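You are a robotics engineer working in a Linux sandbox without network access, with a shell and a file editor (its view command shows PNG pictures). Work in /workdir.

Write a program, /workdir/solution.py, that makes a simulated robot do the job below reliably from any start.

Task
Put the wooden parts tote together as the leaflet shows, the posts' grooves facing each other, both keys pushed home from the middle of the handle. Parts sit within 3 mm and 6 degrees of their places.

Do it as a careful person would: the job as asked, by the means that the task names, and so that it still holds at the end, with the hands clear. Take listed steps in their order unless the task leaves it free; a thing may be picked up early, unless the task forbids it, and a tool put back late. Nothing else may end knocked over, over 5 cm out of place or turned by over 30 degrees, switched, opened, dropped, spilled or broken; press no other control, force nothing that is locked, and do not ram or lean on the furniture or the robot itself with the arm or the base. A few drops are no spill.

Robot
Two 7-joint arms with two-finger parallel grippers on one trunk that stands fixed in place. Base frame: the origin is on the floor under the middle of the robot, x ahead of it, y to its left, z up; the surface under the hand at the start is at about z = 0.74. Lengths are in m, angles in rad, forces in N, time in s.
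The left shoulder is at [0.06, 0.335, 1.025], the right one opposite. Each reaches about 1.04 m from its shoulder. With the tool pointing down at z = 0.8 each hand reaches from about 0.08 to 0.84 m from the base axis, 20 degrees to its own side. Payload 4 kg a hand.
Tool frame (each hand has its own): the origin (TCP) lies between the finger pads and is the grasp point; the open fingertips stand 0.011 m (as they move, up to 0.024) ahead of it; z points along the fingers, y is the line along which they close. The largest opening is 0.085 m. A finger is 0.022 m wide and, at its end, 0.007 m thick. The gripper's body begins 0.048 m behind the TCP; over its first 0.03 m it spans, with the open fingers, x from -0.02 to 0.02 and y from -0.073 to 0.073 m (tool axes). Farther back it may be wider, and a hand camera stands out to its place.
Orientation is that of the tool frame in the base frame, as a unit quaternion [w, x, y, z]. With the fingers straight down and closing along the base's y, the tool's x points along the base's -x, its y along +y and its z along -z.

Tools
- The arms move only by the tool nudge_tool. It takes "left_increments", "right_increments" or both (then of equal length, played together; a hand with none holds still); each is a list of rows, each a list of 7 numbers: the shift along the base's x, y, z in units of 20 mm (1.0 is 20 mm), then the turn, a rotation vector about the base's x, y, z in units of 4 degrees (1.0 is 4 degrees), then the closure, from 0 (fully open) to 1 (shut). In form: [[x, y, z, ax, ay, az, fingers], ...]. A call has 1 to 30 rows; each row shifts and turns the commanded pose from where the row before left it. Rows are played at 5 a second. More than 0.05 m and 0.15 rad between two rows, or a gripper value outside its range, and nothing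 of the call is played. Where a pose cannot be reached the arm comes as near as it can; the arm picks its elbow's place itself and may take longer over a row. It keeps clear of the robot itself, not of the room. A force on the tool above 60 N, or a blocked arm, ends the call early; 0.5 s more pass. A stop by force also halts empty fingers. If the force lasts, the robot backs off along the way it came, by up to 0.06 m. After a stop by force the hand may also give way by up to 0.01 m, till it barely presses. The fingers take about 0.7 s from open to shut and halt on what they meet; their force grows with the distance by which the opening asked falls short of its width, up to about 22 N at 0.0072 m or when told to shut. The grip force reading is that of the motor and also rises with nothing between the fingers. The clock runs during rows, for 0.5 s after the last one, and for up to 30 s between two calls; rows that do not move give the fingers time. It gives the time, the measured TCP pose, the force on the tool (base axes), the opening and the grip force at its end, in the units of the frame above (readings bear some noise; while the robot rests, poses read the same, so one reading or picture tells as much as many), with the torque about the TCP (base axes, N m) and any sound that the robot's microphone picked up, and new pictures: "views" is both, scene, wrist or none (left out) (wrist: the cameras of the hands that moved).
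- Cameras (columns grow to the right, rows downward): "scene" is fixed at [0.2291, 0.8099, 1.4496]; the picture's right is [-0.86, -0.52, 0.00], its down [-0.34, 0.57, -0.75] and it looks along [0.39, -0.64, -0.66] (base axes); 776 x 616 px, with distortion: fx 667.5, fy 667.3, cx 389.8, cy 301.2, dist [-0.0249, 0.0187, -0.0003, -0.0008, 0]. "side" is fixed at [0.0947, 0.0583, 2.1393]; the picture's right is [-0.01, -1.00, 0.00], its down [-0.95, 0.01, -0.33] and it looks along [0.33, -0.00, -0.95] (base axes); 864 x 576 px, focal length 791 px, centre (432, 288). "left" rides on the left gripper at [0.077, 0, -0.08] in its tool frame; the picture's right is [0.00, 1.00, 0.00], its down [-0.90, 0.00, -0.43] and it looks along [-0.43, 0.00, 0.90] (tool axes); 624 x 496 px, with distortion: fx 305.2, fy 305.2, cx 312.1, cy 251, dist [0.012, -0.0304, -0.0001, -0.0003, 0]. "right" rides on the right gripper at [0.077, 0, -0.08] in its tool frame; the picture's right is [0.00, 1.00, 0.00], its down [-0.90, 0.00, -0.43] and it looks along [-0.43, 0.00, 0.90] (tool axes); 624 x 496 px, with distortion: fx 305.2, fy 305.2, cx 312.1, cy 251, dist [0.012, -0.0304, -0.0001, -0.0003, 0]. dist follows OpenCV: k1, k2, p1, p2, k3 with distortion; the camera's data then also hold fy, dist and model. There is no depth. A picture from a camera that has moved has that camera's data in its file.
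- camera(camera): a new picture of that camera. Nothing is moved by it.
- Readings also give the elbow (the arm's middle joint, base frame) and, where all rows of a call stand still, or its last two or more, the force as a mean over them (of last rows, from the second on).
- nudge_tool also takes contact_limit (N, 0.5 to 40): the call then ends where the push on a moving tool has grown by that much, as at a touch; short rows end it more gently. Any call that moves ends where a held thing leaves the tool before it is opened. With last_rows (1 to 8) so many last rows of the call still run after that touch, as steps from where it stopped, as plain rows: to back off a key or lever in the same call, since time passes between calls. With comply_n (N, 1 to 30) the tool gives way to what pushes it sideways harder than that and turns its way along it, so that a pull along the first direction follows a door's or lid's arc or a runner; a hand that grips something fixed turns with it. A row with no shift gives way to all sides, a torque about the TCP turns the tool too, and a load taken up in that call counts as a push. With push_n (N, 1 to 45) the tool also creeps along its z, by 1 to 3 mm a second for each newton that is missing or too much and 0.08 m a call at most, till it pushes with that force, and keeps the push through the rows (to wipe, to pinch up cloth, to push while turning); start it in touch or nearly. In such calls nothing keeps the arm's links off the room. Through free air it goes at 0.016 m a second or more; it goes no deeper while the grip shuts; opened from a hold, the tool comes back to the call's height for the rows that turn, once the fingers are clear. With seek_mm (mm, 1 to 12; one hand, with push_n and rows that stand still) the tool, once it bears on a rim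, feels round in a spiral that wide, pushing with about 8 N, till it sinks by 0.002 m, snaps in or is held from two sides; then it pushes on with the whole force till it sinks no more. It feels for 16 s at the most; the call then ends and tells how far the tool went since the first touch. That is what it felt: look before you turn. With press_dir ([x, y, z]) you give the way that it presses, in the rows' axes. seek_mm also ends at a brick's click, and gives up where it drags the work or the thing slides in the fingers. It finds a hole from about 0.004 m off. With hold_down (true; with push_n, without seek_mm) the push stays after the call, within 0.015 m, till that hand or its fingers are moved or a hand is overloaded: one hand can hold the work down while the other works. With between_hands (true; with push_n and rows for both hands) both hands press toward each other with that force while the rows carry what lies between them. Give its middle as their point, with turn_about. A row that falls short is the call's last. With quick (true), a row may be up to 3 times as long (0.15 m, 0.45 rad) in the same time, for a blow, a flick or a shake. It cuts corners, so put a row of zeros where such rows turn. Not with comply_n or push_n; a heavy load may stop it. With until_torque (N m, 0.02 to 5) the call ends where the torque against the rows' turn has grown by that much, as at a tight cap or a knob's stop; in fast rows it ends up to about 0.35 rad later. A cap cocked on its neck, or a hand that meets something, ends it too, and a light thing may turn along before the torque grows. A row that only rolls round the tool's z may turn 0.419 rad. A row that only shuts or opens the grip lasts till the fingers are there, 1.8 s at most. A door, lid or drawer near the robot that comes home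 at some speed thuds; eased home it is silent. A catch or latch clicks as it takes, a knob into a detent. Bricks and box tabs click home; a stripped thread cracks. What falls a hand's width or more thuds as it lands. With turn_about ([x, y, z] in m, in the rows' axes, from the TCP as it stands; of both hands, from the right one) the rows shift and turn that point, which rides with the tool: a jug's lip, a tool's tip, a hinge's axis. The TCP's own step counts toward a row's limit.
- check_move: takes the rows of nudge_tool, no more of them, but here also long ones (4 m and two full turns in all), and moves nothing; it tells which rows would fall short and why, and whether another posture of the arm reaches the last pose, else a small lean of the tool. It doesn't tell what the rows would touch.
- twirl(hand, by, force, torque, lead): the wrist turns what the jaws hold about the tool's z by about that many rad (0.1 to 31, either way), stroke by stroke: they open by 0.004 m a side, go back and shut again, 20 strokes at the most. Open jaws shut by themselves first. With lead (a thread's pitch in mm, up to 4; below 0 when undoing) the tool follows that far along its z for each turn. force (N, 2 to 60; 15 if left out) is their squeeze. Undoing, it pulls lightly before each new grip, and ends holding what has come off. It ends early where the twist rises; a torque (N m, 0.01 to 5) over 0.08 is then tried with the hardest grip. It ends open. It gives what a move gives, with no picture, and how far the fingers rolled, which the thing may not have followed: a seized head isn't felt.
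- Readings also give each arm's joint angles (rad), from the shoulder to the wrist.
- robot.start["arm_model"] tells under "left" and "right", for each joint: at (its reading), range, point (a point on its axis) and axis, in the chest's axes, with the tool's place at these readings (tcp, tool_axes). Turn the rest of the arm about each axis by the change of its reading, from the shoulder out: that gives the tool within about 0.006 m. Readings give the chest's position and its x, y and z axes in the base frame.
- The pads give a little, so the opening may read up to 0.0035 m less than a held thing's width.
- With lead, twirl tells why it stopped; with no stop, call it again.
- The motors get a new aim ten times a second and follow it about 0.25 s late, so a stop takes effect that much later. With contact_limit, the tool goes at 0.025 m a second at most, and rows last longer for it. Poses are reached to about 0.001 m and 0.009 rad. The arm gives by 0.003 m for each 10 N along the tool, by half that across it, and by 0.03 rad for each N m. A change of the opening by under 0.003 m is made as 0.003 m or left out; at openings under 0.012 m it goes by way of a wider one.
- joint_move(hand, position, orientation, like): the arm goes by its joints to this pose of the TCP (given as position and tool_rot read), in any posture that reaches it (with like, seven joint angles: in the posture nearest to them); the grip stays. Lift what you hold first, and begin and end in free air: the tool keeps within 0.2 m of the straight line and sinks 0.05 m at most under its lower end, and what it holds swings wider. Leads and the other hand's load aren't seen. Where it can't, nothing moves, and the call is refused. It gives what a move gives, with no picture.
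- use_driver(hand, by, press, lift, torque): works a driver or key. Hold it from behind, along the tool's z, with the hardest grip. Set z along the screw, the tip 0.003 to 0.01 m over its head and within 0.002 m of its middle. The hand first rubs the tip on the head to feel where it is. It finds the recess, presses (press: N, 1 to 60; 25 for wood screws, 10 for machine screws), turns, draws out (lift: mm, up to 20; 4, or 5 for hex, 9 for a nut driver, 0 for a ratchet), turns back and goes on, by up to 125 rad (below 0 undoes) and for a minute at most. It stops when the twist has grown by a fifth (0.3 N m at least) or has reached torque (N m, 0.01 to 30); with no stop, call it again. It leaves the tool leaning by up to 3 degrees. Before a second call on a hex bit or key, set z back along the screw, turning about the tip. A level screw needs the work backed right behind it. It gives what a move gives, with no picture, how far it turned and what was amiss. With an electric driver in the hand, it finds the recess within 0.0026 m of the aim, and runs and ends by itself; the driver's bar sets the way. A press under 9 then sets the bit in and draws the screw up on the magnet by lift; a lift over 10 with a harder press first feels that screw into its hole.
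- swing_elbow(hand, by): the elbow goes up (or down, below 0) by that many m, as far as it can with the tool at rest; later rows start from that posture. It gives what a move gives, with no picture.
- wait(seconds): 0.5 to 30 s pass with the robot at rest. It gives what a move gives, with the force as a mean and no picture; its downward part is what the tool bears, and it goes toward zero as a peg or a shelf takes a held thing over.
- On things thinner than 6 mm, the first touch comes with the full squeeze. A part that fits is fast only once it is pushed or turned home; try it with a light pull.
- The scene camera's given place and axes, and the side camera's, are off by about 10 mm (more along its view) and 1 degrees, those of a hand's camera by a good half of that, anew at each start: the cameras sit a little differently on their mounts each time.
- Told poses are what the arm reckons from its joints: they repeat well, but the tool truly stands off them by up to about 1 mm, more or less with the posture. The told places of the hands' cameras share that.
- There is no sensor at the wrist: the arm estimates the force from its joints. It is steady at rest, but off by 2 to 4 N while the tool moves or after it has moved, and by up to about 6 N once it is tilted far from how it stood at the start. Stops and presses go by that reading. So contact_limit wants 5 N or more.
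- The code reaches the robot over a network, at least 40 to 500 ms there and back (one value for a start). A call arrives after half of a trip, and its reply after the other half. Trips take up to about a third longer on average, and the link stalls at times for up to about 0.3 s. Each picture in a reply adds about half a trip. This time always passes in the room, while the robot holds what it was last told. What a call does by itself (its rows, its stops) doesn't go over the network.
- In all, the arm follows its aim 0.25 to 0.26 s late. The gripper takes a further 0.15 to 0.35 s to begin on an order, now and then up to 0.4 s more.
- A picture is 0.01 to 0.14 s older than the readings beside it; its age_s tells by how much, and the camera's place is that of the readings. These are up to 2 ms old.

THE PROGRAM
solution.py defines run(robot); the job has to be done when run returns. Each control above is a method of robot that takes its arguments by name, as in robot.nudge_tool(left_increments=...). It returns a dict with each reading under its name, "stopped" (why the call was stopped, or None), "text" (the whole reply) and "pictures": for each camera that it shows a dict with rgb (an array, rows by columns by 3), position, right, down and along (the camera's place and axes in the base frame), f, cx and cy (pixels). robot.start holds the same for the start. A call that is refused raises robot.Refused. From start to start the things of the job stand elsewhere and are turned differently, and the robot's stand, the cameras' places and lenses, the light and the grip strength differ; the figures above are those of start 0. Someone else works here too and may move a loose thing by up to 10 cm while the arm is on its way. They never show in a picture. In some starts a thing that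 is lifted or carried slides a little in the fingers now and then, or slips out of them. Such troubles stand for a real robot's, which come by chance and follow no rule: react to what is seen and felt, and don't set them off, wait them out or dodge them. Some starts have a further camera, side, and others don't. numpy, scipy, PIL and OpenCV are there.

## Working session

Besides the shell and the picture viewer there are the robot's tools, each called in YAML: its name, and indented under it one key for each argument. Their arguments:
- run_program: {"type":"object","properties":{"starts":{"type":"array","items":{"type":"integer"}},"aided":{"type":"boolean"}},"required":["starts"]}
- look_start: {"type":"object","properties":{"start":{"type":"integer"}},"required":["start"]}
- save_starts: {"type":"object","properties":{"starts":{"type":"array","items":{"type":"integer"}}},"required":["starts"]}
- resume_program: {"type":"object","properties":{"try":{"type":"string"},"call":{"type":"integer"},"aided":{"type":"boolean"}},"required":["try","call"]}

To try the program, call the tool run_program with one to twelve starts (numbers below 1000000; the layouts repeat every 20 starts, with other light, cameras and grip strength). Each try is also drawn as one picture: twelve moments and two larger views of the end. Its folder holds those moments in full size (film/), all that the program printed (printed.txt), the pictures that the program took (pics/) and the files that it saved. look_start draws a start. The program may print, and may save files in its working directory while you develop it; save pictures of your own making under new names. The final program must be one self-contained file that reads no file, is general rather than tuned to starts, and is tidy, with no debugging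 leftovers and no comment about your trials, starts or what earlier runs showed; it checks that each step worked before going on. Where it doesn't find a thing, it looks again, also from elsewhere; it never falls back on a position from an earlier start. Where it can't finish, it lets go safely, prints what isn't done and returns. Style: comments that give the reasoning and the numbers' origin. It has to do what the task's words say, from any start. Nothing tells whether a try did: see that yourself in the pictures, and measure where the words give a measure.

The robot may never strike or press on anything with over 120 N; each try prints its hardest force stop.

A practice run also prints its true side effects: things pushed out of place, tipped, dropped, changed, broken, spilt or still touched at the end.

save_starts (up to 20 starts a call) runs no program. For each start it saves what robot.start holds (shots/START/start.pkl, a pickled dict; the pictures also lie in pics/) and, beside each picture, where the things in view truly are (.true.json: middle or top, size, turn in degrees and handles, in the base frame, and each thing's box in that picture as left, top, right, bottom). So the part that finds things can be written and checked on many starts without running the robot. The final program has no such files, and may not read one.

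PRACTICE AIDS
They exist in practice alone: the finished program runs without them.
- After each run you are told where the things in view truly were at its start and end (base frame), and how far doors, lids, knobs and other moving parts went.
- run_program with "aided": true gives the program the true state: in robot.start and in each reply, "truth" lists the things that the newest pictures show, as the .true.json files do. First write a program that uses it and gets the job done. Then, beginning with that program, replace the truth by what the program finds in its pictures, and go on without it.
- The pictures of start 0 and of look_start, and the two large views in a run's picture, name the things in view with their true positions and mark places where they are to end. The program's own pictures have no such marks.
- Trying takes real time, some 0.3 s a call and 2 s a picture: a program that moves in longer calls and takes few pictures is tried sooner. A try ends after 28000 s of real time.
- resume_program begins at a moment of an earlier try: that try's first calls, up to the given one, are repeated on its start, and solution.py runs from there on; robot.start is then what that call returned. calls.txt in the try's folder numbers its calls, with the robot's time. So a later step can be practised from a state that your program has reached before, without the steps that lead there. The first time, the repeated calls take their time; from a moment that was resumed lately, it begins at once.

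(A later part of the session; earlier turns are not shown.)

```bash
cd /workdir; sed -n 1,420p src/50_job.py
```

```text
# ---------------------------------------------------------------- the leaflet

class Seat:
    """A part's place in the tote, in the base's frame.

    The part goes in along `way` (in its own frame) by `stroke`.  It first meets the things of the
    kind `host` at its `joints`.  `play` is how loosely it sits once it is in.
    """

    def __init__(self, kind, pose, stroke, host, joints, play, way=-Z):
        self.kind, self.pose, self.stroke, self.host, self.play, self.way = kind, pose, stroke, host, play, way
        self.joints = np.array(joints, float)
        self.part = None

    def poses(self):
        """All but the posts and keys fit either way round."""
        return [self.pose] if self.kind in (POST, KEY) else [self.pose, self.pose @ turn(Z, 180)]


def ends(y):
    return [(0, j * y, 0) for j in SIGNS]


def leaflet():
    """The seats of steps 2 to 9; the first step, the base, lies ready.  Within a step, the far seats come first."""
    x, y = CORNER
    across, panel_play = turn(Z, 90), (0.5, 0.5, 0.1, 0.05, 0.4, 0.3)
    return [
        # Each post is turned so that its grooves face its two neighbours.
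        *(Seat(POST, shift(i * x, j * y, 4) @ turn(Z, yaw), 14, BASE, [(11, 11, 0), (-11, -11, 0)], (0.2, 0.2, 0.1, 0.3, 0.3, 0.6))
          for i, j, yaw in ((1, 1, 180), (1, -1, 90), (-1, 1, -90), (-1, -1, 0))),
        Seat(LONG, shift(z=11.5), 6.5, BASE, ends(92), (0.3, 0.4, 0.1, 0.05, 0.6, 0.2)),
        *(Seat(END, shift(0, j * y, FLOOR) @ across, 80, POST, ends(54), panel_play) for j in SIGNS),
        *(Seat(SIDE, shift(i * x, 0, FLOOR), 80, POST, ends(99), panel_play) for i in SIGNS),
        *(Seat(SHORT, shift(0, 51 * j, FLOOR) @ across, 79, SIDE, ends(56), (0.5, 0.5, 0.1, 0.1, 0.8, 2)) for j in (1, -1, 0)),
        *(Seat(RAIL, shift(i * x, 0, 4 + POST_TOP), 13, POST, ends(y), (0.4, 0.4, 0.15, 0.05, 0.3, 0.2)) for i in SIGNS),
        Seat(HANDLE, shift(z=156), 32, END, ends(y), (0.6, 0.8, 0.15, 0.05, 0.3, 0.2)),
        # A key goes outward from the handle's middle, till its head lies against the tenon.
        *(Seat(KEY, turn(Z, yaw) @ shift(0, y - 2.9, 168), 25.2, END, [(3.8, 25, 4), (-3.8, 25, 4)], (0.7, 1, 0.3, 1, 1, 3), Y)
          for yaw in (0, 180))]


# ---------------------------------------------------------------- holds

# How each kind is held to be set in: the axis along which the fingers close, the part's width there,
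# the spot (x, y), how low the pads' lowest corner comes, and how much less that hold is liked.
HOLDS = {
    POST: [(X, 22, (0, 0), 66, 0), (Y, 22, (0, 0), 66, 0)],
    LONG: [(X, 6, (0, y), 38, abs(y) / 15) for y in (0, 25, -25)],
    END: [(X, 6, (0, 0), 140, 0), (Y, 22, (0, 0), 141, 0.5)],
    SIDE: [(X, 6, (0, y), 50, abs(y) / 15) for y in (0, 25, -25)],
    # The long divider crosses a short one's middle.
    SHORT: [(X, 6, (0, j * y), 41, y / 60) for y in (19, 25, 30, 35, 39) for j in SIGNS],
    RAIL: [(X, 22, (0, 0), -4, 0)],
    HANDLE: [(X, 36, (0, 0), -4, 0)],
    # The pads stay behind the head's face, which comes to lie against the tenon.
    KEY: [(X, 15.7, (0, -13), 3, 0)]}

# How else a part may be taken up where it lies: the axis, the width and the spot (x, y, z).  A panel
# that lies flat is taken from edge to edge; the spots leave room for the other hand to take it over.
LOOSE_HOLDS = {
    POST: [(axis, 22, (0, 0, z)) for axis in (X, Y) for z in (80, 35, 15)],
    LONG: [(axis, width, (0, j * y, z)) for axis, width, z in ((Z, 66, 33), (X, 6, 45), (X, 6, 15)) for y in (30, 55, 78) for j in SIGNS],
    END: [(Y, 22, (0, 0, 153)), (X, 6, (0, 0, 153))] + [(X, 6, (0, j * 40, z)) for z in (15, 65) for j in SIGNS],
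    SIDE: [(axis, width, (0, j * y, z)) for axis, width, z in ((Z, 79, 39.4), (X, 6, 64), (X, 6, 15)) for y in (40, 60, 85) for j in SIGNS],
    SHORT: [(axis, width, (0, j * y, z)) for axis, width, z in ((Z, 59.5, 30), (X, 6, 45), (X, 6, 15)) for y in (20, 42) for j in SIGNS],
    RAIL: [(axis, width, (0, y, 4.5)) for axis, width in ((X, 22), (Z, 9)) for y in (0, 50, -50, 85, -85)],
    HANDLE: [(axis, width, (0, y, 6)) for axis, width in ((X, 36), (Z, 12)) for y in (0, 50, -50, 85, -85)],
    # A key can also be had by its shank, or by the part of its head that stands over the shank.
    KEY: [(X, 15.7, (0, -13, 8)), (X, 15.7, (0, -4, 8)), (X, 7.6, (0, 18, 3.8)), (Z, 7.6, (0, 18, 3.8)),
          *((Y, 12.6, (x, -6.3, z)) for x, z in ((0, 12), (6, 12), (-6, 12), (0, 20)))]}

TILTS = (0, 12, -12, 24, -24, 35, -35, 45, -45)
SPARES = (20, 10)         # the fingers open this much wider than a part to take it; the second where room is short
AJAR = 12                 # and this much to let go
HOVER = 45                # over a part or a seat, before the hand comes straight down


def grasps(kind):
    """The holds of a kind at each tilt.  A tilt about the closing axis keeps the pads flat on the part."""
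    for (axis, width, spot, lowest, cost), side, tilt in itertools.product(HOLDS[kind], SIGNS, TILTS):
        angle = np.radians(tilt)
        height = lowest + PAD_MIDDLE * np.cos(angle) + PAD_WIDTH / 2 * abs(np.sin(angle))
        tool = frame((*spot, height), side * axis, -Z) @ turn(Y, tilt) @ shift(z=PAD_MIDDLE - fingertip(width))
        yield Grasp(tool, width, cost + (tilt / 40) ** 2)


def opened(width, spare):
    return hand_shape(round(min(width + spare, WIDEST)))


def upward(tool):
    """The way up that stays between the pads."""
    return unit(Z - tool[:3, 1] * tool[2, 1])


def pad_area(kind, grasp):
    """How many mm2 of the part lie against the pad that has less of it."""
    grid = np.array([(x, 0, fingertip(grasp.width) - z) for x in np.arange(-10, 11, 2.) for z in np.arange(0.5, 36)])
    return min(2 * (kind.shape.distance(carry(grasp.tool, grid + side * (grasp.width / 2 - 1) * Y), 1) <= 0).sum() for side in SIGNS)


def loose_grasps(part, others):
    """The loose holds at each tilt from upright, each as deep as the part and the things around it allow."""
    everything = join(others, part.solid)
    for (axis, width, spot), tilt in itertools.product(LOOSE_HOLDS[part.kind], TILTS):
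        closing = part.pose[:3, :3] @ axis
        tool = frame(carry(part.pose, spot), closing, closing * closing[2] - Z) @ turn(Y, tilt) @ shift(z=PAD_MIDDLE - fingertip(width))
        for _ in range(9 if abs(closing[2]) < 0.8 else 0):
            lack = 1.3 - min(clearance(hand_shape(round(width)), tool, others, 2),
                             clearance(opened(width, SPARES[-1]), tool, everything, 2))
            if lack <= 0:
                area = pad_area(part.kind, Grasp(inv(part.pose) @ tool, width, 0))
                for side in (0, 180) if area >= 30 else ():
                    yield Grasp(inv(part.pose) @ tool @ turn(Z, side), width, 0.3 + (tilt / 40) ** 2 + 60 / area)
                break
            tool = shift(*(lack + 0.3) * upward(tool)) @ tool


# ---------------------------------------------------------------- planning

Take = namedtuple('Take', 'hand part grasp')
Plan = namedtuple('Plan', 'hand part grasp seat pose')


class Planner(Cell):
    """Chooses hands and holds."""

    def short_of(self, seat, pose, by):
        """Where a part is when it has `by` still to go to its seat, if all sits where it should.  A key
        is kept 0.8 mm over the handle, in the middle of the room that the tenon's hole leaves it."""
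        return self.base.pose @ pose @ shift(*-by * seat.way + 0.8 * Z * (seat.kind is KEY))

    @staticmethod
    def pick_poses(take):
        """The tool over the part, on it, and with the part lifted a little."""
        tool = take.part.pose @ take.grasp.tool
        return take.hand.leaned(shift(*HOVER * upward(tool)) @ tool), tool, shift(z=18) @ tool

    def place_poses(self, plan):
        """The tool over the seat, with the part about to enter, with it home, and drawn back."""
        hand, _, grasp, seat, pose = plan
        entry, home = (self.short_of(seat, pose, by) @ grasp.tool for by in (seat.stroke + 12, 0))
        return hand.leaned(shift(z=18) @ entry), entry, home, hand.leaned(shift(z=HOVER + 10) @ home)

    def takes(self, parts):
        """All ways to take one of the parts that an arm can reach, each with its cost."""
        options = []
        for part in parts:
            loose = loose_grasps(part, self.obstacles(part)) if part.own.play[2] > 1 else []
            for grasp, hand in itertools.product([*grasps(part.kind), *loose], self.hands):
                take = Take(hand, part, grasp)
                if abs((part.pose @ grasp.tool)[2, 1]) < 0.8:
                    strain = hand.strain(np.array(self.pick_poses(take))).max()
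                    options.append((strain + grasp.cost + norm(part.pose[:2, 3] - hand.shoulder[:2]) / 400, take))
        return sorted((option for option in options if option[0] < np.inf), key=lambda option: option[0])

    def plans(self, takes, seat):
        """Those of the takes with which the hand also reaches a seat, the easiest first."""
        options = []
        for (cost, take), pose in itertools.product(takes, seat.poses()):
            plan = Plan(*take, seat, pose)
            options.append((cost + 1.5 * take.hand.strain(np.array(self.place_poses(plan))).max(), plan))
        return [plan for cost, plan in sorted(options, key=lambda option: option[0]) if cost < np.inf]

    def spare(self, take):
        """By how much the fingers can open to come down on a part; 0 if they can't come down on it."""
        hand, part, grasp = take[:3]
        over, on, _ = self.pick_poses(Take(hand, part, grasp))
        way, everything = [over] + line(over, on, 8), join(self.obstacles(part), part.solid)
        return next((spare for spare in SPARES if self.is_clear(hand, opened(grasp.width, spare), way, everything, 1.2)), 0)

    def can_place(self, plan, margin=2):
        hand, part, grasp = plan[:3]
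        above, entry, home, away = self.place_poses(plan)
        others, seated = self.obstacles(part), part.kind.shape.at(home @ inv(grasp.tool))
        return (self.is_clear(hand, opened(grasp.width, 0), line(above, entry, 8) + line(entry, home, 8), others, margin)
                and self.is_clear(hand, opened(grasp.width, AJAR), [home] + line(home, away, 8), join(others, seated), margin))

    def can_carry(self, take, goal):
        """Whether a route leads from where a part now is to a tool pose, with the other arm parked."""
        hand, part, grasp = take[:3]
        shape = join(opened(grasp.width, 0), part.kind.shape.at(inv(grasp.tool)))
        parked = self.other(hand).body(self.parking(self.other(hand))).grown(25)
        start = self.lifted(shape, part.pose @ grasp.tool, self.obstacles(part))
        return bool(self.route(hand, shape, start, goal, join(self.obstacles(part), parked), hand.posture(start).roll))

    def placings(self, part, seat, hands):
        """The plans by which the hands could set a part in, once they had it."""
        takes = [(grasp.cost, Take(hand, part, grasp)) for hand in hands for grasp in grasps(part.kind)]
        return filter(self.can_place, self.plans(takes, seat))

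    def meetings(self, take, placings):
        """Poses in front of the robot to which a part can be carried, each with a plan by which the other
        hand takes it over there and sets it in."""
        giver, part, grasp = take
        taker, held, obstacles = self.other(giver), opened(grasp.width, AJAR), self.obstacles(part)
        turns = np.tile(SAME, (600, 1, 1))
        turns[:, :3, :3] = Rotation.random(len(turns), np.random.default_rng(0)).as_matrix()
        places = [shift(x, self.kit.pose[1, 3] + y, TABLE_Z + 330) for x in (400, 480) for y in (-100, 0, 100)]
        poses = np.concatenate([place @ turns @ shift(*-grasp.tool[:3, 3]) for place in places])
        giving = giver.strain(poses @ grasp.tool)
        for plan in placings:
            wide = opened(plan.grasp.width, SPARES[0])
            way = [plan.grasp.tool @ shift(z=-back) for back in range(0, 61, 10)]
            if plan.hand is taker and all(clearance(wide, tool, join(held.at(grasp.tool), part.kind.shape), 5) >= 5 for tool in way):
                strains = giving + np.maximum(*(taker.strain(poses @ tool) for tool in way[::6]))
                for k in np.argsort(strains)[:min(8, (strains < 1).sum())]:
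                    gives, takes = poses[k] @ grasp.tool, [poses[k] @ tool for tool in way]
                    if (self.is_clear(giver, held, [gives], obstacles, 30) and self.is_clear(taker, wide, takes, obstacles, 30)
                            and taker.arm_clearance(takes, giver.body(gives)) > 30 and self.can_carry(take, gives)):
                        yield poses[k], plan
                        break

    def stagings(self, take, placings, rest):
        """Poses on the bare mat, with a given side down, in which a key can be laid to be taken anew.  If it is
        upright, one of the placings must be able to take it from there."""
        hand, part, grasp = take
        if (rest @ grasp.tool)[2, 2] > -0.55:
            return
        obstacles = self.obstacles(part)
        spots = carry(self.kit.pose, [(x, y, 0) for x in range(-170, 121, 20) for y in range(-380, 381, 20)])
        # Nothing within 40 mm of a spot is as much as 7 mm high, so the fingers have room all round.
        standing = self.obstacles(part, *(thing for thing in self.board if thing.kind in (GREEN_MAT, RIM, SURROUNDINGS)))
        spots = spots[standing.distance(spots, 40) >= 40]
        lying = shift(z=0.5 - carry(rest, part.kind.shape.points)[:, 2].min()) @ rest
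        poses = np.array([shift(*spot) @ turn(Z, yaw) @ lying for spot in spots for yaw in range(0, 360, 30)])

        def strains(arm, tool):
            return np.maximum(arm.strain(poses @ tool), arm.strain(shift(z=HOVER) @ poses @ tool))
        onward = np.array([strains(plan.hand, plan.grasp.tool) + 0.1 * rank for rank, plan in enumerate(placings)])
        costs = strains(hand, grasp.tool) + (onward.min(0) if rest is SAME else strains(hand, inv(rest) @ turn(X, 180)))
        for k in np.argsort(costs)[:min(12, (costs < 3).sum())]:
            laid = Thing(part.kind, Link(poses[k]))
            tool = poses[k] @ grasp.tool
            if (all(self.is_clear(hand, opened(grasp.width, spare), [tool, shift(z=HOVER) @ tool], obstacles, 1) for spare in (0, AJAR))
                    and (rest is not SAME or self.spare(placings[onward[:, k].argmin()]._replace(part=laid)))
                    and self.can_carry(take, shift(z=HOVER) @ tool)):
                yield poses[k]

    def detours(self, takes, seat):
        """Where no hold serves both to take a part and to set it in: a take, a pose to carry the part to, and the
        plan of the hand that takes it over there, or None if it is laid down.  A key that isn't
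        upright and can't be handed over is laid on its back or a side, to be turned farther next time."""
        takes = list(itertools.islice(takes, 40))
        if takes:
            placings = list(self.placings(takes[0].part, seat, self.hands))
            rests = resting_turns()[:4] if seat.kind is KEY and placings else []
            for rest in rests[:1] + [None] + rests[1:]:
                for take in takes:
                    if rest is None:
                        yield from ((take, pose, plan) for pose, plan in self.meetings(take, placings))
                    else:
                        yield from ((take, pose, None) for pose in self.stagings(take, placings, rest))

    def first_take(self, parts, seat):
        """The easiest way to take one of the parts so that it can be set in, at once or by a detour; or None."""
        takes = self.takes(parts)
        for plan in self.plans(takes, seat):
            if self.can_place(plan) and self.spare(plan) and self.can_carry(plan, self.place_poses(plan)[0]):
                return Take(*plan[:3])
        return next((take for take, _, _ in self.detours((take for _, take in takes if self.spare(take)), seat)), None)


# ---------------------------------------------------------------- the job

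ATTEMPTS = 10             # at one seat, before the job is given up
HOME_WITHIN = 2, 4        # mm and degrees; the task allows 3 and 6


class Job(Planner):
    def __init__(self, robot):
        super().__init__(robot)
        self.seats = leaflet()
        self.origin = None

    # ---- taking a part

    def confirm(self, part, hand):
        """Looks at a part from just above it.  Someone may have moved it."""
        before, views = part.pose, self.look(hand)
        fit(views, self.things)
        #DEV log('  pick look', part.own.slack[:3].round(2), np.degrees(part.own.slack[3:]).round(2), 'arm', hand.link.slack[:3].round(2))
        if part.kind is POST and read_grooves(views, self.things, part):
            raise Trouble("the post's grooves face another way")
        length, degrees = apart(before, part.pose)
        if borne_out(views, self.things, part) < 0.5 or length > 4 or degrees > 8:
            self.lose(part)
            raise Trouble(f'the {part.kind.name} is not where it was')

    def close_on(self, take, tool):
        """Slides the open fingers over a part and shuts them.  Where that fails they are drawn back."""
        hand, part, grasp = take[:3]
        start, gap = hand.tool, hand.gap
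        if not hand.move(*line(hand.tool, tool, 6), contact_limit=8):
            hand.set_gap(0)
            if -PAD_GIVE < hand.gap - grasp.width < 2:
                return True
            hand.set_gap(gap)
        hand.move(start)
        return False

    def pick(self, take):
        hand, part, grasp = take
        over, on, _ = self.pick_poses(take)
        self.travel(hand, over, min(grasp.width + self.spare(take), WIDEST), [on])
        self.confirm(part, hand)
        if not self.close_on(take, hand.reading_for(hand.link.pose, part.pose @ grasp.tool)):
            self.lose(part)
            raise Trouble(f'the fingers missed the {part.kind.name}')
        self.origin = part.pose
        hand.hold(part, grasp)
        self.rise(hand)

    def observe(self, part, eyes):
        """Looks at a held part and at the tote.  The part may have slid or turned between the pads."""
        views, start = self.look(*eyes), part.own.pose
        slides = np.array([(x, 0, z, 0, np.radians(tilt), 0) for x in range(-8, 9) for z in range(-8, 17)
                           for tilt in np.arange(-8, 8.1, 0.8)])

        def trial(guess):
            part.own.home, part.own.slack = part.own.home @ guess, part.own.slack * (0, 1, 0, 1, 0, 1)
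            slide, gain = vote(views, self.things, part, slides)
            if gain > 8:
                part.own.home = part.own.home @ twist(slide)
            #DEV log('   slide', slide[[0, 2]], np.degrees(slide[4]).round(1), round(gain), level=2)

        trial(SAME)
        fit(views, self.things)
        share = borne_out(views, self.things, part)
        if share < 0.55:
            results = []
            for x, tilt in itertools.product((0, 15, -15), range(-45, 46, 15)):
                part.own.set(start, GRIP_PLAY)
                trial(shift(x) @ turn(Y, tilt))
                found, expected = fit(views, self.things, only=part)[part]
                results.append((2 * found - expected, part.own.pose))
            part.own.set(max(results, key=lambda result: result[0])[1], GRIP_PLAY)
            fit(views, self.things)
            share = borne_out(views, self.things, part)
        #DEV log('  observe', round(share, 2), 'moved', untwist(inv(start) @ part.own.pose)[:3].round(1), np.degrees(untwist(inv(start) @ part.own.pose)[3:]).round(1), 'base', self.base.own.slack[:2].round(2))
        if share < 0.4:
            part.own.set(start, GRIP_PLAY)
            raise Trouble(f'the {part.kind.name} is not in the fingers as it was')
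        # A slide within the pads' plane is for good; across it, the pads still hold the part as they did.
        part.own.home = part.own.home @ twist(part.own.slack * (1, 0, 1, 0, 1, 0))
        part.own.slack = part.own.slack * (0, 1, 0, 1, 0, 1)

    def hand_over(self, giver, pose, plan):
        """Passes a part to the other hand, at a pose in front of the robot."""
        part, taker = giver.load, plan.hand
        #DEV log('HANDOVER', giver.name, plan.grasp.tool[:3, 3].round(), plan.grasp.tool[:3, 2].round(2))
        self.park(taker)
        self.travel(giver, pose @ giver.grasp.tool)
        taker.set_gap(plan.grasp.width + SPARES[0])
        self.follow(taker, self.way_to(taker, part.pose @ plan.grasp.tool @ shift(z=-60)))
        self.observe(part, self.hands)
        if apart(pose, part.pose)[0] > 10 or apart(pose, part.pose)[1] > 8:
            raise Trouble(f'the {part.kind.name} has turned in the fingers')
        taker.move(taker.reading_for(taker.link.pose, part.pose @ plan.grasp.tool @ shift(z=-45)))
        if not self.close_on(plan, taker.reading_for(taker.link.pose, part.pose @ plan.grasp.tool)):
            raise Trouble(f'the {taker.name} hand missed the {part.kind.name}')
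        giver.load = None
        taker.hold(part, plan.grasp)
        giver.set_gap(min(giver.width + AJAR, WIDEST))
        giver.move(*line(giver.tool, giver.tool @ shift(z=-50), 10))

    def lay_down(self, hand, pose):
        """Lowers a held part to a pose, or till it touches, and lets go."""
        part = hand.load
        #DEV log('LAY', hand.name, (inv(self.kit.pose) @ pose)[:3, 3].round(), 'up', pose[2, :3].round(2))
        tool = hand.reading_for(part.pose, pose)
        self.travel(hand, shift(z=HOVER - 6) @ self.lifted(self.in_hand(hand), tool, self.obstacles()))
        hand.move(*line(hand.tool, shift(z=8) @ tool, 5), *line(shift(z=8) @ tool, tool, 2), contact_limit=6)
        hand.load = None
        part.links = self.kit, Link(inv(self.kit.pose) @ pose, LOOSE_PLAY)
        hand.set_gap(min(hand.width + AJAR, WIDEST))
        hand.move(hand.leaned(shift(*HOVER * upward(tool)) @ hand.tool))

    # ---- setting it in

    def hosts(self, seat, pose):
        """Each joint's point at the moment of entry, and the thing that it enters."""
        points = carry(self.short_of(seat, pose, seat.stroke), seat.joints)
        built = [thing for thing in self.things if thing.kind is seat.host and (thing.seat or thing is self.base)]
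        return [(point, min(built, key=lambda thing: norm((thing.pose[:3, 3] - point)[:2]))) for point in points]

    def target(self, seat, pose, depth):
        """Where the part should be when it is `depth` deep in its joints, these being where they were last seen."""
        points, moves = [], []
        for point, host in self.hosts(seat, pose):
            ideal = chained(host.links[:-1]) @ host.own.home if host.seat else host.pose
            points.append(point)
            moves.append(carry(host.pose @ inv(ideal), point) - point)
        span = points[0] - points[1]
        yaw = angle_about(Z, span, span + moves[0] - moves[1])
        return shift(*np.mean(moves, 0)) @ turn(Z, yaw, np.mean(points, 0)) @ self.short_of(seat, pose, seat.stroke - depth)

    def miss(self, plan, depth):
        """How far each joint of the part is from where it should be at a depth, in the seat's axes."""
        _, part, _, seat, pose = plan
        return carry(inv(self.target(seat, pose, depth)) @ part.pose, seat.joints) - seat.joints

    def bring(self, plan, depth, offset=SAME):
        """The tool reading that has the part at a depth in its joints."""
        hand, part, _, seat, pose = plan
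        return hand.reading_for(part.pose, self.target(seat, pose, depth) @ offset)

    def watch(self, plan):
        """Brings the free hand's camera to where it tells the most about the joints, beside the carrying hand's."""
        hand, part, _, seat, pose = plan
        watcher = self.other(hand)
        if watcher.gap < WIDEST - 3:
            watcher.set_gap(WIDEST)
        hosts = self.hosts(seat, pose)
        trial = Link(SAME, ARM_PLAY)
        columns, firmness = unknowns([trial] + [link for thing in self.things for link in thing.links])
        errors = np.concatenate([leverage(part.links, np.tile(point, (3, 1)), np.eye(3), columns)
```

```bash
cd /workdir; sed -n 420,590p src/50_job.py; cat dev/k1.py dev/hooks.py dev/mock.py
```

```text
        errors = np.concatenate([leverage(part.links, np.tile(point, (3, 1)), np.eye(3), columns)
                                 - leverage(host.links, np.tile(point, (3, 1)), np.eye(3), columns) for point, host in hosts])

        def knowledge(view):
            marks = Marks(view, self.things)
            slopes = marks.slopes(columns) * marks.weight[:, None] / MARK_ERROR
            return slopes.T @ slopes

        def doubt(tool):
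            trial.home = tool
            hands = join(hand.shape, hand_shape(85).at(tool)).grown(2)
            known = own + knowledge(View(watcher.picture, hands, trial, watcher.mount))
            return np.sqrt(np.trace(errors @ np.linalg.solve(known, errors.T)) / len(errors))

        own = np.diag(firmness) + knowledge(View(hand.picture, hand.shape.grown(2), hand.link, hand.mount))
        stroke = [self.other_arm(watcher).at(shift(*(tool - hand.tool)[:3, 3])) for tool in self.place_poses(plan)]
        middle = np.mean([point for point, _ in hosts], 0)
        goals = list(self.vantages(watcher, middle, (190, 240, 300, 360), (20, 35, 50), keep_free=stroke))
        goals.sort(key=lambda tool: doubt(tool) * (1 + 0.15 * watcher.strain(tool)))
        #DEV log('  watch', len(goals), 'doubt', [round(float(doubt(g)), 2) for g in goals[:1] + goals[-1:]], goals and (carry(goals[0], CAMERA[:3, 3]) - middle).round())
        return [hand, watcher] if self.try_travel(watcher, goals) else [hand]

    def poise(self, plan, offset):
        """Stands the part 1 mm before its joints.  The joints of the arm stick, and don't follow a small
        correction, so each try is a fresh approach from 2 mm off."""
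        hand, part, _, seat, pose = plan
        for k in range(3):
            tool = self.bring(plan, -1.2, offset)
            back = carry(turn(Z, 137 * k), (1.5, 0, 0)) - 2 * part.pose[:3, :3] @ seat.way
            hand.move(shift(*back) @ tool, tool)
            miss = carry(inv(self.target(seat, pose, -1.2) @ offset) @ part.pose, seat.joints) - seat.joints
            #DEV log('   poise', miss.round(2).tolist(), level=2)
            if abs(miss * (1 - abs(seat.way))).max() < 0.4 + 0.15 * k:
                break

    def push(self, plan, eyes, offset):
        """One try at the joints.  Returns whether the part went home."""
        hand, part, _, seat, _ = plan
        self.poise(plan, offset)
        # Each edge that a part has to pass is met slowly; in between it just slides.
        for depth, step in ((4, 1), (seat.stroke + (1 if seat.kind is KEY else 2.5), 3)):
            stopped = hand.move(*line(hand.aim, self.bring(plan, depth, offset if step == 1 else SAME), step), contact_limit=6)
            #DEV log('  pushed to', depth, self.miss(plan, min(depth, seat.stroke)).round(2).tolist(), hand.force, bool(stopped))
            if (-self.miss(plan, min(depth, seat.stroke)) @ seat.way).max() > 2.5:
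                break
        self.observe(part, eyes)
        #DEV log('  seen', self.miss(plan, seat.stroke).round(2).tolist())
        return (-self.miss(plan, seat.stroke) @ seat.way).max() < 1.5

    def insert(self, plan, eyes):
        """Gets a part home.  Where it lands on a rim instead, it is drawn back, seen anew and tried a little aside."""
        hand, part, _, seat, _ = plan
        sideways = (X, Z) if seat.kind is KEY else (X, Y)
        for k in range(6):
            hand.move(*line(hand.aim, self.bring(plan, -3), 4), contact_limit=15)
            self.observe(part, eyes)
            if not self.can_place(plan._replace(grasp=hand.grasp), 0.3):
                raise Trouble(f'the {part.kind.name} has slid too far in the fingers')
            angle = np.radians(137 * k)
            if self.push(plan, eyes, shift(*0.5 * (k > 1) * (np.cos(angle) * sideways[0] + np.sin(angle) * sideways[1]))):
                return
            hand.move(*line(hand.aim, shift(*part.pose[:3, :3] @ seat.way * -(3 + seat.stroke + self.miss(plan, seat.stroke) @ seat.way).max()) @ hand.aim, 4),
                      contact_limit=15)
        raise Trouble(f'the {part.kind.name} would not go in')

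    def place(self, plan):
        hand, part, grasp, seat, pose = plan
        above, entry, home, away = self.place_poses(plan)
        self.travel(hand, above, onward=[entry, home, away])
        hand.move(*line(above, entry, 5), contact_limit=10)
        eyes = self.watch(plan)
        self.observe(part, eyes)
        self.insert(plan, eyes)
        hand.load = None
        part.links = (*self.base.links, Link(pose, seat.play))
        hand.set_gap(grasp.width + AJAR)
        hand.move(hand.leaned(shift(z=HOVER + 10) @ hand.tool))
        if not self.sits(part, seat, self.look(*eyes)):
            self.lose(part)
            raise Trouble(f'the {part.kind.name} did not stay in its place')
        part.seat, seat.part = seat, part

    def sits(self, part, seat, views):
        """Whether the views show a part in its seat, once its model is left free to be elsewhere."""
        part.own.play = Link(SAME, LOOSE_PLAY).play
        fit(views, self.things, (6, 5, 4, 3), only=part)
        fit(views, self.things, (2, 1.5))
        share = borne_out(views, self.things, part)
        middle = shift(*(part.kind.shape.corners.min((0, 1)) + part.kind.shape.corners.max((0, 1))) / 2)
        length, degrees = apart(part.own.home @ middle, part.own.pose @ middle)
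        #DEV log('  SITS', round(share, 2), round(length, 2), round(degrees, 2), part.own.slack[:3].round(2), np.degrees(part.own.slack[3:]).round(2))
        part.own.play = Link(SAME, seat.play).play
        fit(views, self.things, (2, 1.5))
        return share > 0.45 and length < HOME_WITHIN[0] and degrees < HOME_WITHIN[1]

    # ---- the whole

    def holder(self):
        return next((hand for hand in self.hands if hand.load), None)

    def fetch(self, seat):
        """Gets a part for a seat into a hand."""
        parts = [part for part in self.parts if part.kind is seat.kind and not part.seat] or [self.search(seat.kind)]
        take = self.first_take(parts, seat)
        if not take:
            for part in parts:
                self.lose(part)
            raise Trouble(f'no hand can take a {seat.kind.name} where it lies')
        #DEV log('PLAN', seat.kind.name, seat.pose[:2, 3].round(), take.hand.name, 'from', take.part.own.home[:2, 3].round(), 'tool z', take.grasp.tool[:3, 2].round(2), 'y', take.grasp.tool[:3, 1].round(2), 'at', take.grasp.tool[:3, 3].round())
        self.pick(take)

    def deliver(self, hand, seat):
        """Sets in the part that a hand holds, or else gets it a step nearer to that."""
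        take = Take(hand, hand.load, hand.grasp)
        for plan in self.plans([(0, take)], seat):
            if self.can_place(plan, 1) and self.can_carry(plan, self.place_poses(plan)[0]):
                return self.place(plan)
        _, pose, plan = next(self.detours([take], seat), (take, self.origin, None))
        return self.hand_over(hand, pose, plan) if plan else self.lay_down(hand, pose)

    def fill(self, seat):
        """Whatever goes wrong, the hands first get clear, and the next attempt begins from how things then stand."""
        shaken = False
        for _ in range(ATTEMPTS):
            try:
                for hand in self.hands if shaken else []:
                    self.rise(hand)
                shaken = False
                if not self.holder():
                    self.fetch(seat)
                self.deliver(self.holder(), seat)
            except Trouble as trouble:
                print(f'Setback: {trouble}.')
                shaken = True
                #DEV log('TROUBLE', trouble); checkpoint(self)
            if seat.part:
                return
        raise Trouble(f'a {seat.kind.name} could not be set in')

    def build(self):
        if not self.kit.home[2, 3]:
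            self.survey()
        for seat in self.seats:
            if not seat.part:
                #DEV checkpoint(self)
                self.fill(seat)

    def withdraw(self):
        for hand in self.hands:
            self.rise(hand)
        if self.holder():
            self.lay_down(self.holder(), self.origin)
        for hand in sorted(self.hands, key=lambda hand: -hand.tool[2, 3]):
            self.travel(hand, self.parking(hand))


def run(robot):
    job = Job(robot)
    for stage in (job.build, job.withdraw):
        try:
            stage()
        except Trouble as trouble:
            print(f'Stopped: {trouble}.')
    missing = [seat.kind.name for seat in job.seats if not seat.part]
    print('Not set in: ' + ', '.join(missing) if missing else 'The tote is complete.')
import sys; args=sys.argv[1:]; sys.argv=['x','-1']
from mock import *
def setup(i,upto):
    s,k,keys=starts.load(i); m=Mock(s); job=m.job=Job(m); job.kit.set(shift(*k,754))
    for seat in job.seats[:upto]:
        part=next(p for p in job.parts if p.kind is seat.kind and not p.seat)
        part.links=(*job.base.links,Link(seat.pose,seat.play)); part.seat=seat; seat.part=part
    return job,keys
if __name__=='__main__':
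  for i in map(int,args):
    job,keys=setup(i,15)
    for k in keys:
        c=np.array(k['centre'])*1000
        pose=shift(*c)@turn(Z,k['yaw']-90)@turn(Y,k['tilt'])@shift(0,-6.3,-7.9)
        part=Thing(KEY,job.kit,Link(inv(job.kit.pose)@pose,LOOSE_PLAY)); job.parts.append(part)
        res=[]
        for seat in job.seats[15:]:
            t=time.time(); take=job.first_take([part],seat); r='NONE'
            if take:
                direct=any(job.can_place(p) for p in job.plans([(0,take)],seat))
                if direct: r=f'direct {take.hand.name} {np.degrees(np.arcsin(take.grasp.tool[1,2])):.0f}'
                else:
                    _,pose,plan=next(job.detours([take],seat)); r=f'{take.hand.name} w{take.grasp.width} '+('handover' if plan else f'lay {(pose[:2,3]-job.kit.pose[:2,3]).round()} up {pose[2,:3].round()}')
            res.append(r+f' {time.time()-t:.0f}s')
        print(i,job.kit.pose[:2,3],(c-job.kit.pose[:3,3]).round(),k['yaw'],k['tilt'],res,flush=True); job.parts.remove(part)
# ---- development hooks (never in the final file)
import pickle as _pk, io as _io, time as _time, traceback as _tb, base64 as _b64, zlib as _zl
_LOG = open('log.txt', 'w'); _FITS = open('fits.pkl', 'wb'); _N = [0, 0.0, None]
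np.set_printoptions(suppress=True, linewidth=200, legacy='1.25')
def log(*a, level=1):
    print(f'{_N[0]:4d} {_N[1]:6.1f}', *a, file=_LOG, flush=True)
class _P(_pk.Pickler):
    def persistent_id(self, o):
        if isinstance(o, _Robot): return ('robot',)
        if isinstance(o, dict) and 'rgb' in o and 'serial' in o: return ('pic', o['serial'], {k: v for k, v in o.items() if k != 'rgb'}, o['rgb'].shape)
        if isinstance(o, np.ndarray) and o.ndim >= 2 and o.shape[0] > 400 and o.shape[1] > 400: return ('none',)
        if id(o) in _IDS: return ('g', _IDS[id(o)])
_IDS = {id(v): k for k, v in globals().items() if k[0] != '_' and (isinstance(v, (Kind, Shape)) or isinstance(v, type) and v.__module__ == Link.__module__)}
def _dump(o):
    f = _io.BytesIO(); _P(f).dump(o); return _zl.compress(f.getvalue(), 1)
def record_fit(views, things, reaches, only):
    _pk.dump((_N[0], _dump((views, things, reaches, only))), _FITS); _FITS.flush()
def checkpoint(job):
    open(f'state_{_N[0]}.pkl', 'wb').write(_dump(job))
class _Robot:
    def __init__(s, r):
        s.r = r; s.Refused = r.Refused; s.start = r.start
        for c, p in s.start.get('pictures', {}).items(): p['serial'] = f'000_{c}'
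    def __getattr__(s, name):
        def f(**k):
            _N[0] += 1
            r = getattr(s.r, name)(**k); _N[1] = r.get('time_s', _N[1]); _N[2] = r
            for c, p in r.get('pictures', {}).items(): p['serial'] = f'{_N[0]:03d}_{c}'
            if r.get('sound') or 'sound' in r.get('text', '') or 'heard' in r.get('text', ''): log('SOUND', [l for l in r['text'].splitlines() if 'sound' in l or 'heard' in l])
            if r.get('stopped') and 'contact_limit' not in k: log('TEXT', r['text'][:400])
            return r
        return f
class _U(_pk.Unpickler):
    def persistent_load(self, p):
        if p[0] == 'robot': return self.robot
        if p[0] == 'pic': return dict(p[2], rgb=np.zeros(p[3], np.uint8))
        if p[0] == 'g': return globals()[p[1]]
_Job = Job
def Job(robot):
    if 'state' not in OPTS: return _Job(robot)
    u = _U(_io.BytesIO(_zl.decompress(_b64.b64decode(OPTS['state'])))); u.robot = robot
    _N[0] = int(OPTS['call']); job = u.load()
    return job
_IDS[id(_Job)] = '_Job'
_run = run
def run(robot):
    t = _time.time()
    try:
        if 'extra' in OPTS: exec(OPTS['extra'], globals())
        _run(_Robot(robot))
    except Exception:
        log(_tb.format_exc()); print(_tb.format_exc()[-800:])
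    log('END real', round(_time.time() - t), 'cpu', round(_time.process_time()))
"""kinematic-only mock: checks the planner on all layouts"""
import vis,starts,sys,time,numpy as np
from scipy.spatial.transform import Rotation
S=vis.load(); globals().update({k:v for k,v in S.items() if k[:2]!='__'})
LEVEL=int(sys.argv[1])
S['log']=lambda *a,level=1: print(*a) if (level<=LEVEL or (LEVEL==0 and a[0] in('PLAN','HANDOVER','TROUBLE'))) else None
class Mock:
    class Refused(Exception): pass
    def __init__(s,start): s.start=start; s.r={k:v for k,v in start.items()}; s.rows=0; s.calls=0; s.pics=0
    def upd(s,h,T):
        s.r[h+'_position']=T[:3,3]/1000; x,y,z,w=Rotation.from_matrix(T[:3,:3]).as_quat(); s.r[h+'_tool_rot']=[w,x,y,z]
        s.r[h+'_elbow']=s.hand(h).posture(T).elbow/1000
    def hand(s,h): return s.job.hands[h=='right']
    def nudge_tool(s,**k):
        s.calls+=1
        for h in('left','right'):
            if h+'_increments' in k:
                T=s.hand(h).tool.copy()
                for r in k[h+'_increments']:
                    assert np.linalg.norm(r[:3])<=2.5 and np.linalg.norm(r[3:6])*4<=8.59
                    T[:3,3]+=np.array(r[:3])*20; T[:3,:3]=Rotation.from_rotvec(np.array(r[3:6])*4,degrees=True).as_matrix()@T[:3,:3]; s.rows+=1
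                s.upd(h,T); s.r[h+'_finger_gap']=(1-r[6])*.0852 if r[6]<1 else s.width/1000
        return s.r
    def swing_elbow(s,hand,by): s.upd(hand,s.hand(hand).tool); return s.r
    def camera(s,camera): s.pics+=1; return s.start
S['fit']=lambda views,things,*a,**k:{t:Support(10,10) for t in things}
S['vote']=lambda *a:(np.zeros(6),0)
Cell.calibrate=lambda self,views:print('views',len(views)) if len(views)<8 else None
S['read_grooves']=lambda *a:False
S['borne_out']=lambda *a:1
close0=Job.close_on
def close_on(self,take,tool): self.robot.width=take.grasp.width; return close0(self,take,tool)
Job.close_on=close_on
def search(self,kind):
    k=self.robot.keys.pop(0); c=np.array(k['centre'])*1000
    pose=shift(*c)@turn(Z,k['yaw']-90)@turn(Y,k['tilt'])@shift(0,-6.3,-7.9)
    self.look_round(c-(0,0,8),38,4)
    part=Thing(KEY,self.kit,Link(inv(self.kit.pose)@pose,LOOSE_PLAY)); self.parts.append(part); return part
Job.search=search
if __name__=='__main__':
  for i in map(int,sys.argv[2:]):
    s,k,keys=starts.load(i); m=Mock(s); m.keys=keys; job=m.job=Job(m); job.rough_board=lambda:shift(*k,754); t=time.time()
    for p,y in zip(job.parts,(-90,0,-90,180)): p.own.home=p.own.home@turn(Z,y)
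    try: job.build(); job.withdraw(); res='ok'
    except Trouble as e:
        import traceback,pickle; res='FAIL '+str(e)+' '+' '.join(f.name for f in traceback.extract_tb(e.__traceback__))
    print('start',i,k,res,'calls',m.calls,'rows',m.rows,'pics',m.pics,'cpu',round(time.time()-t),flush=True)
```

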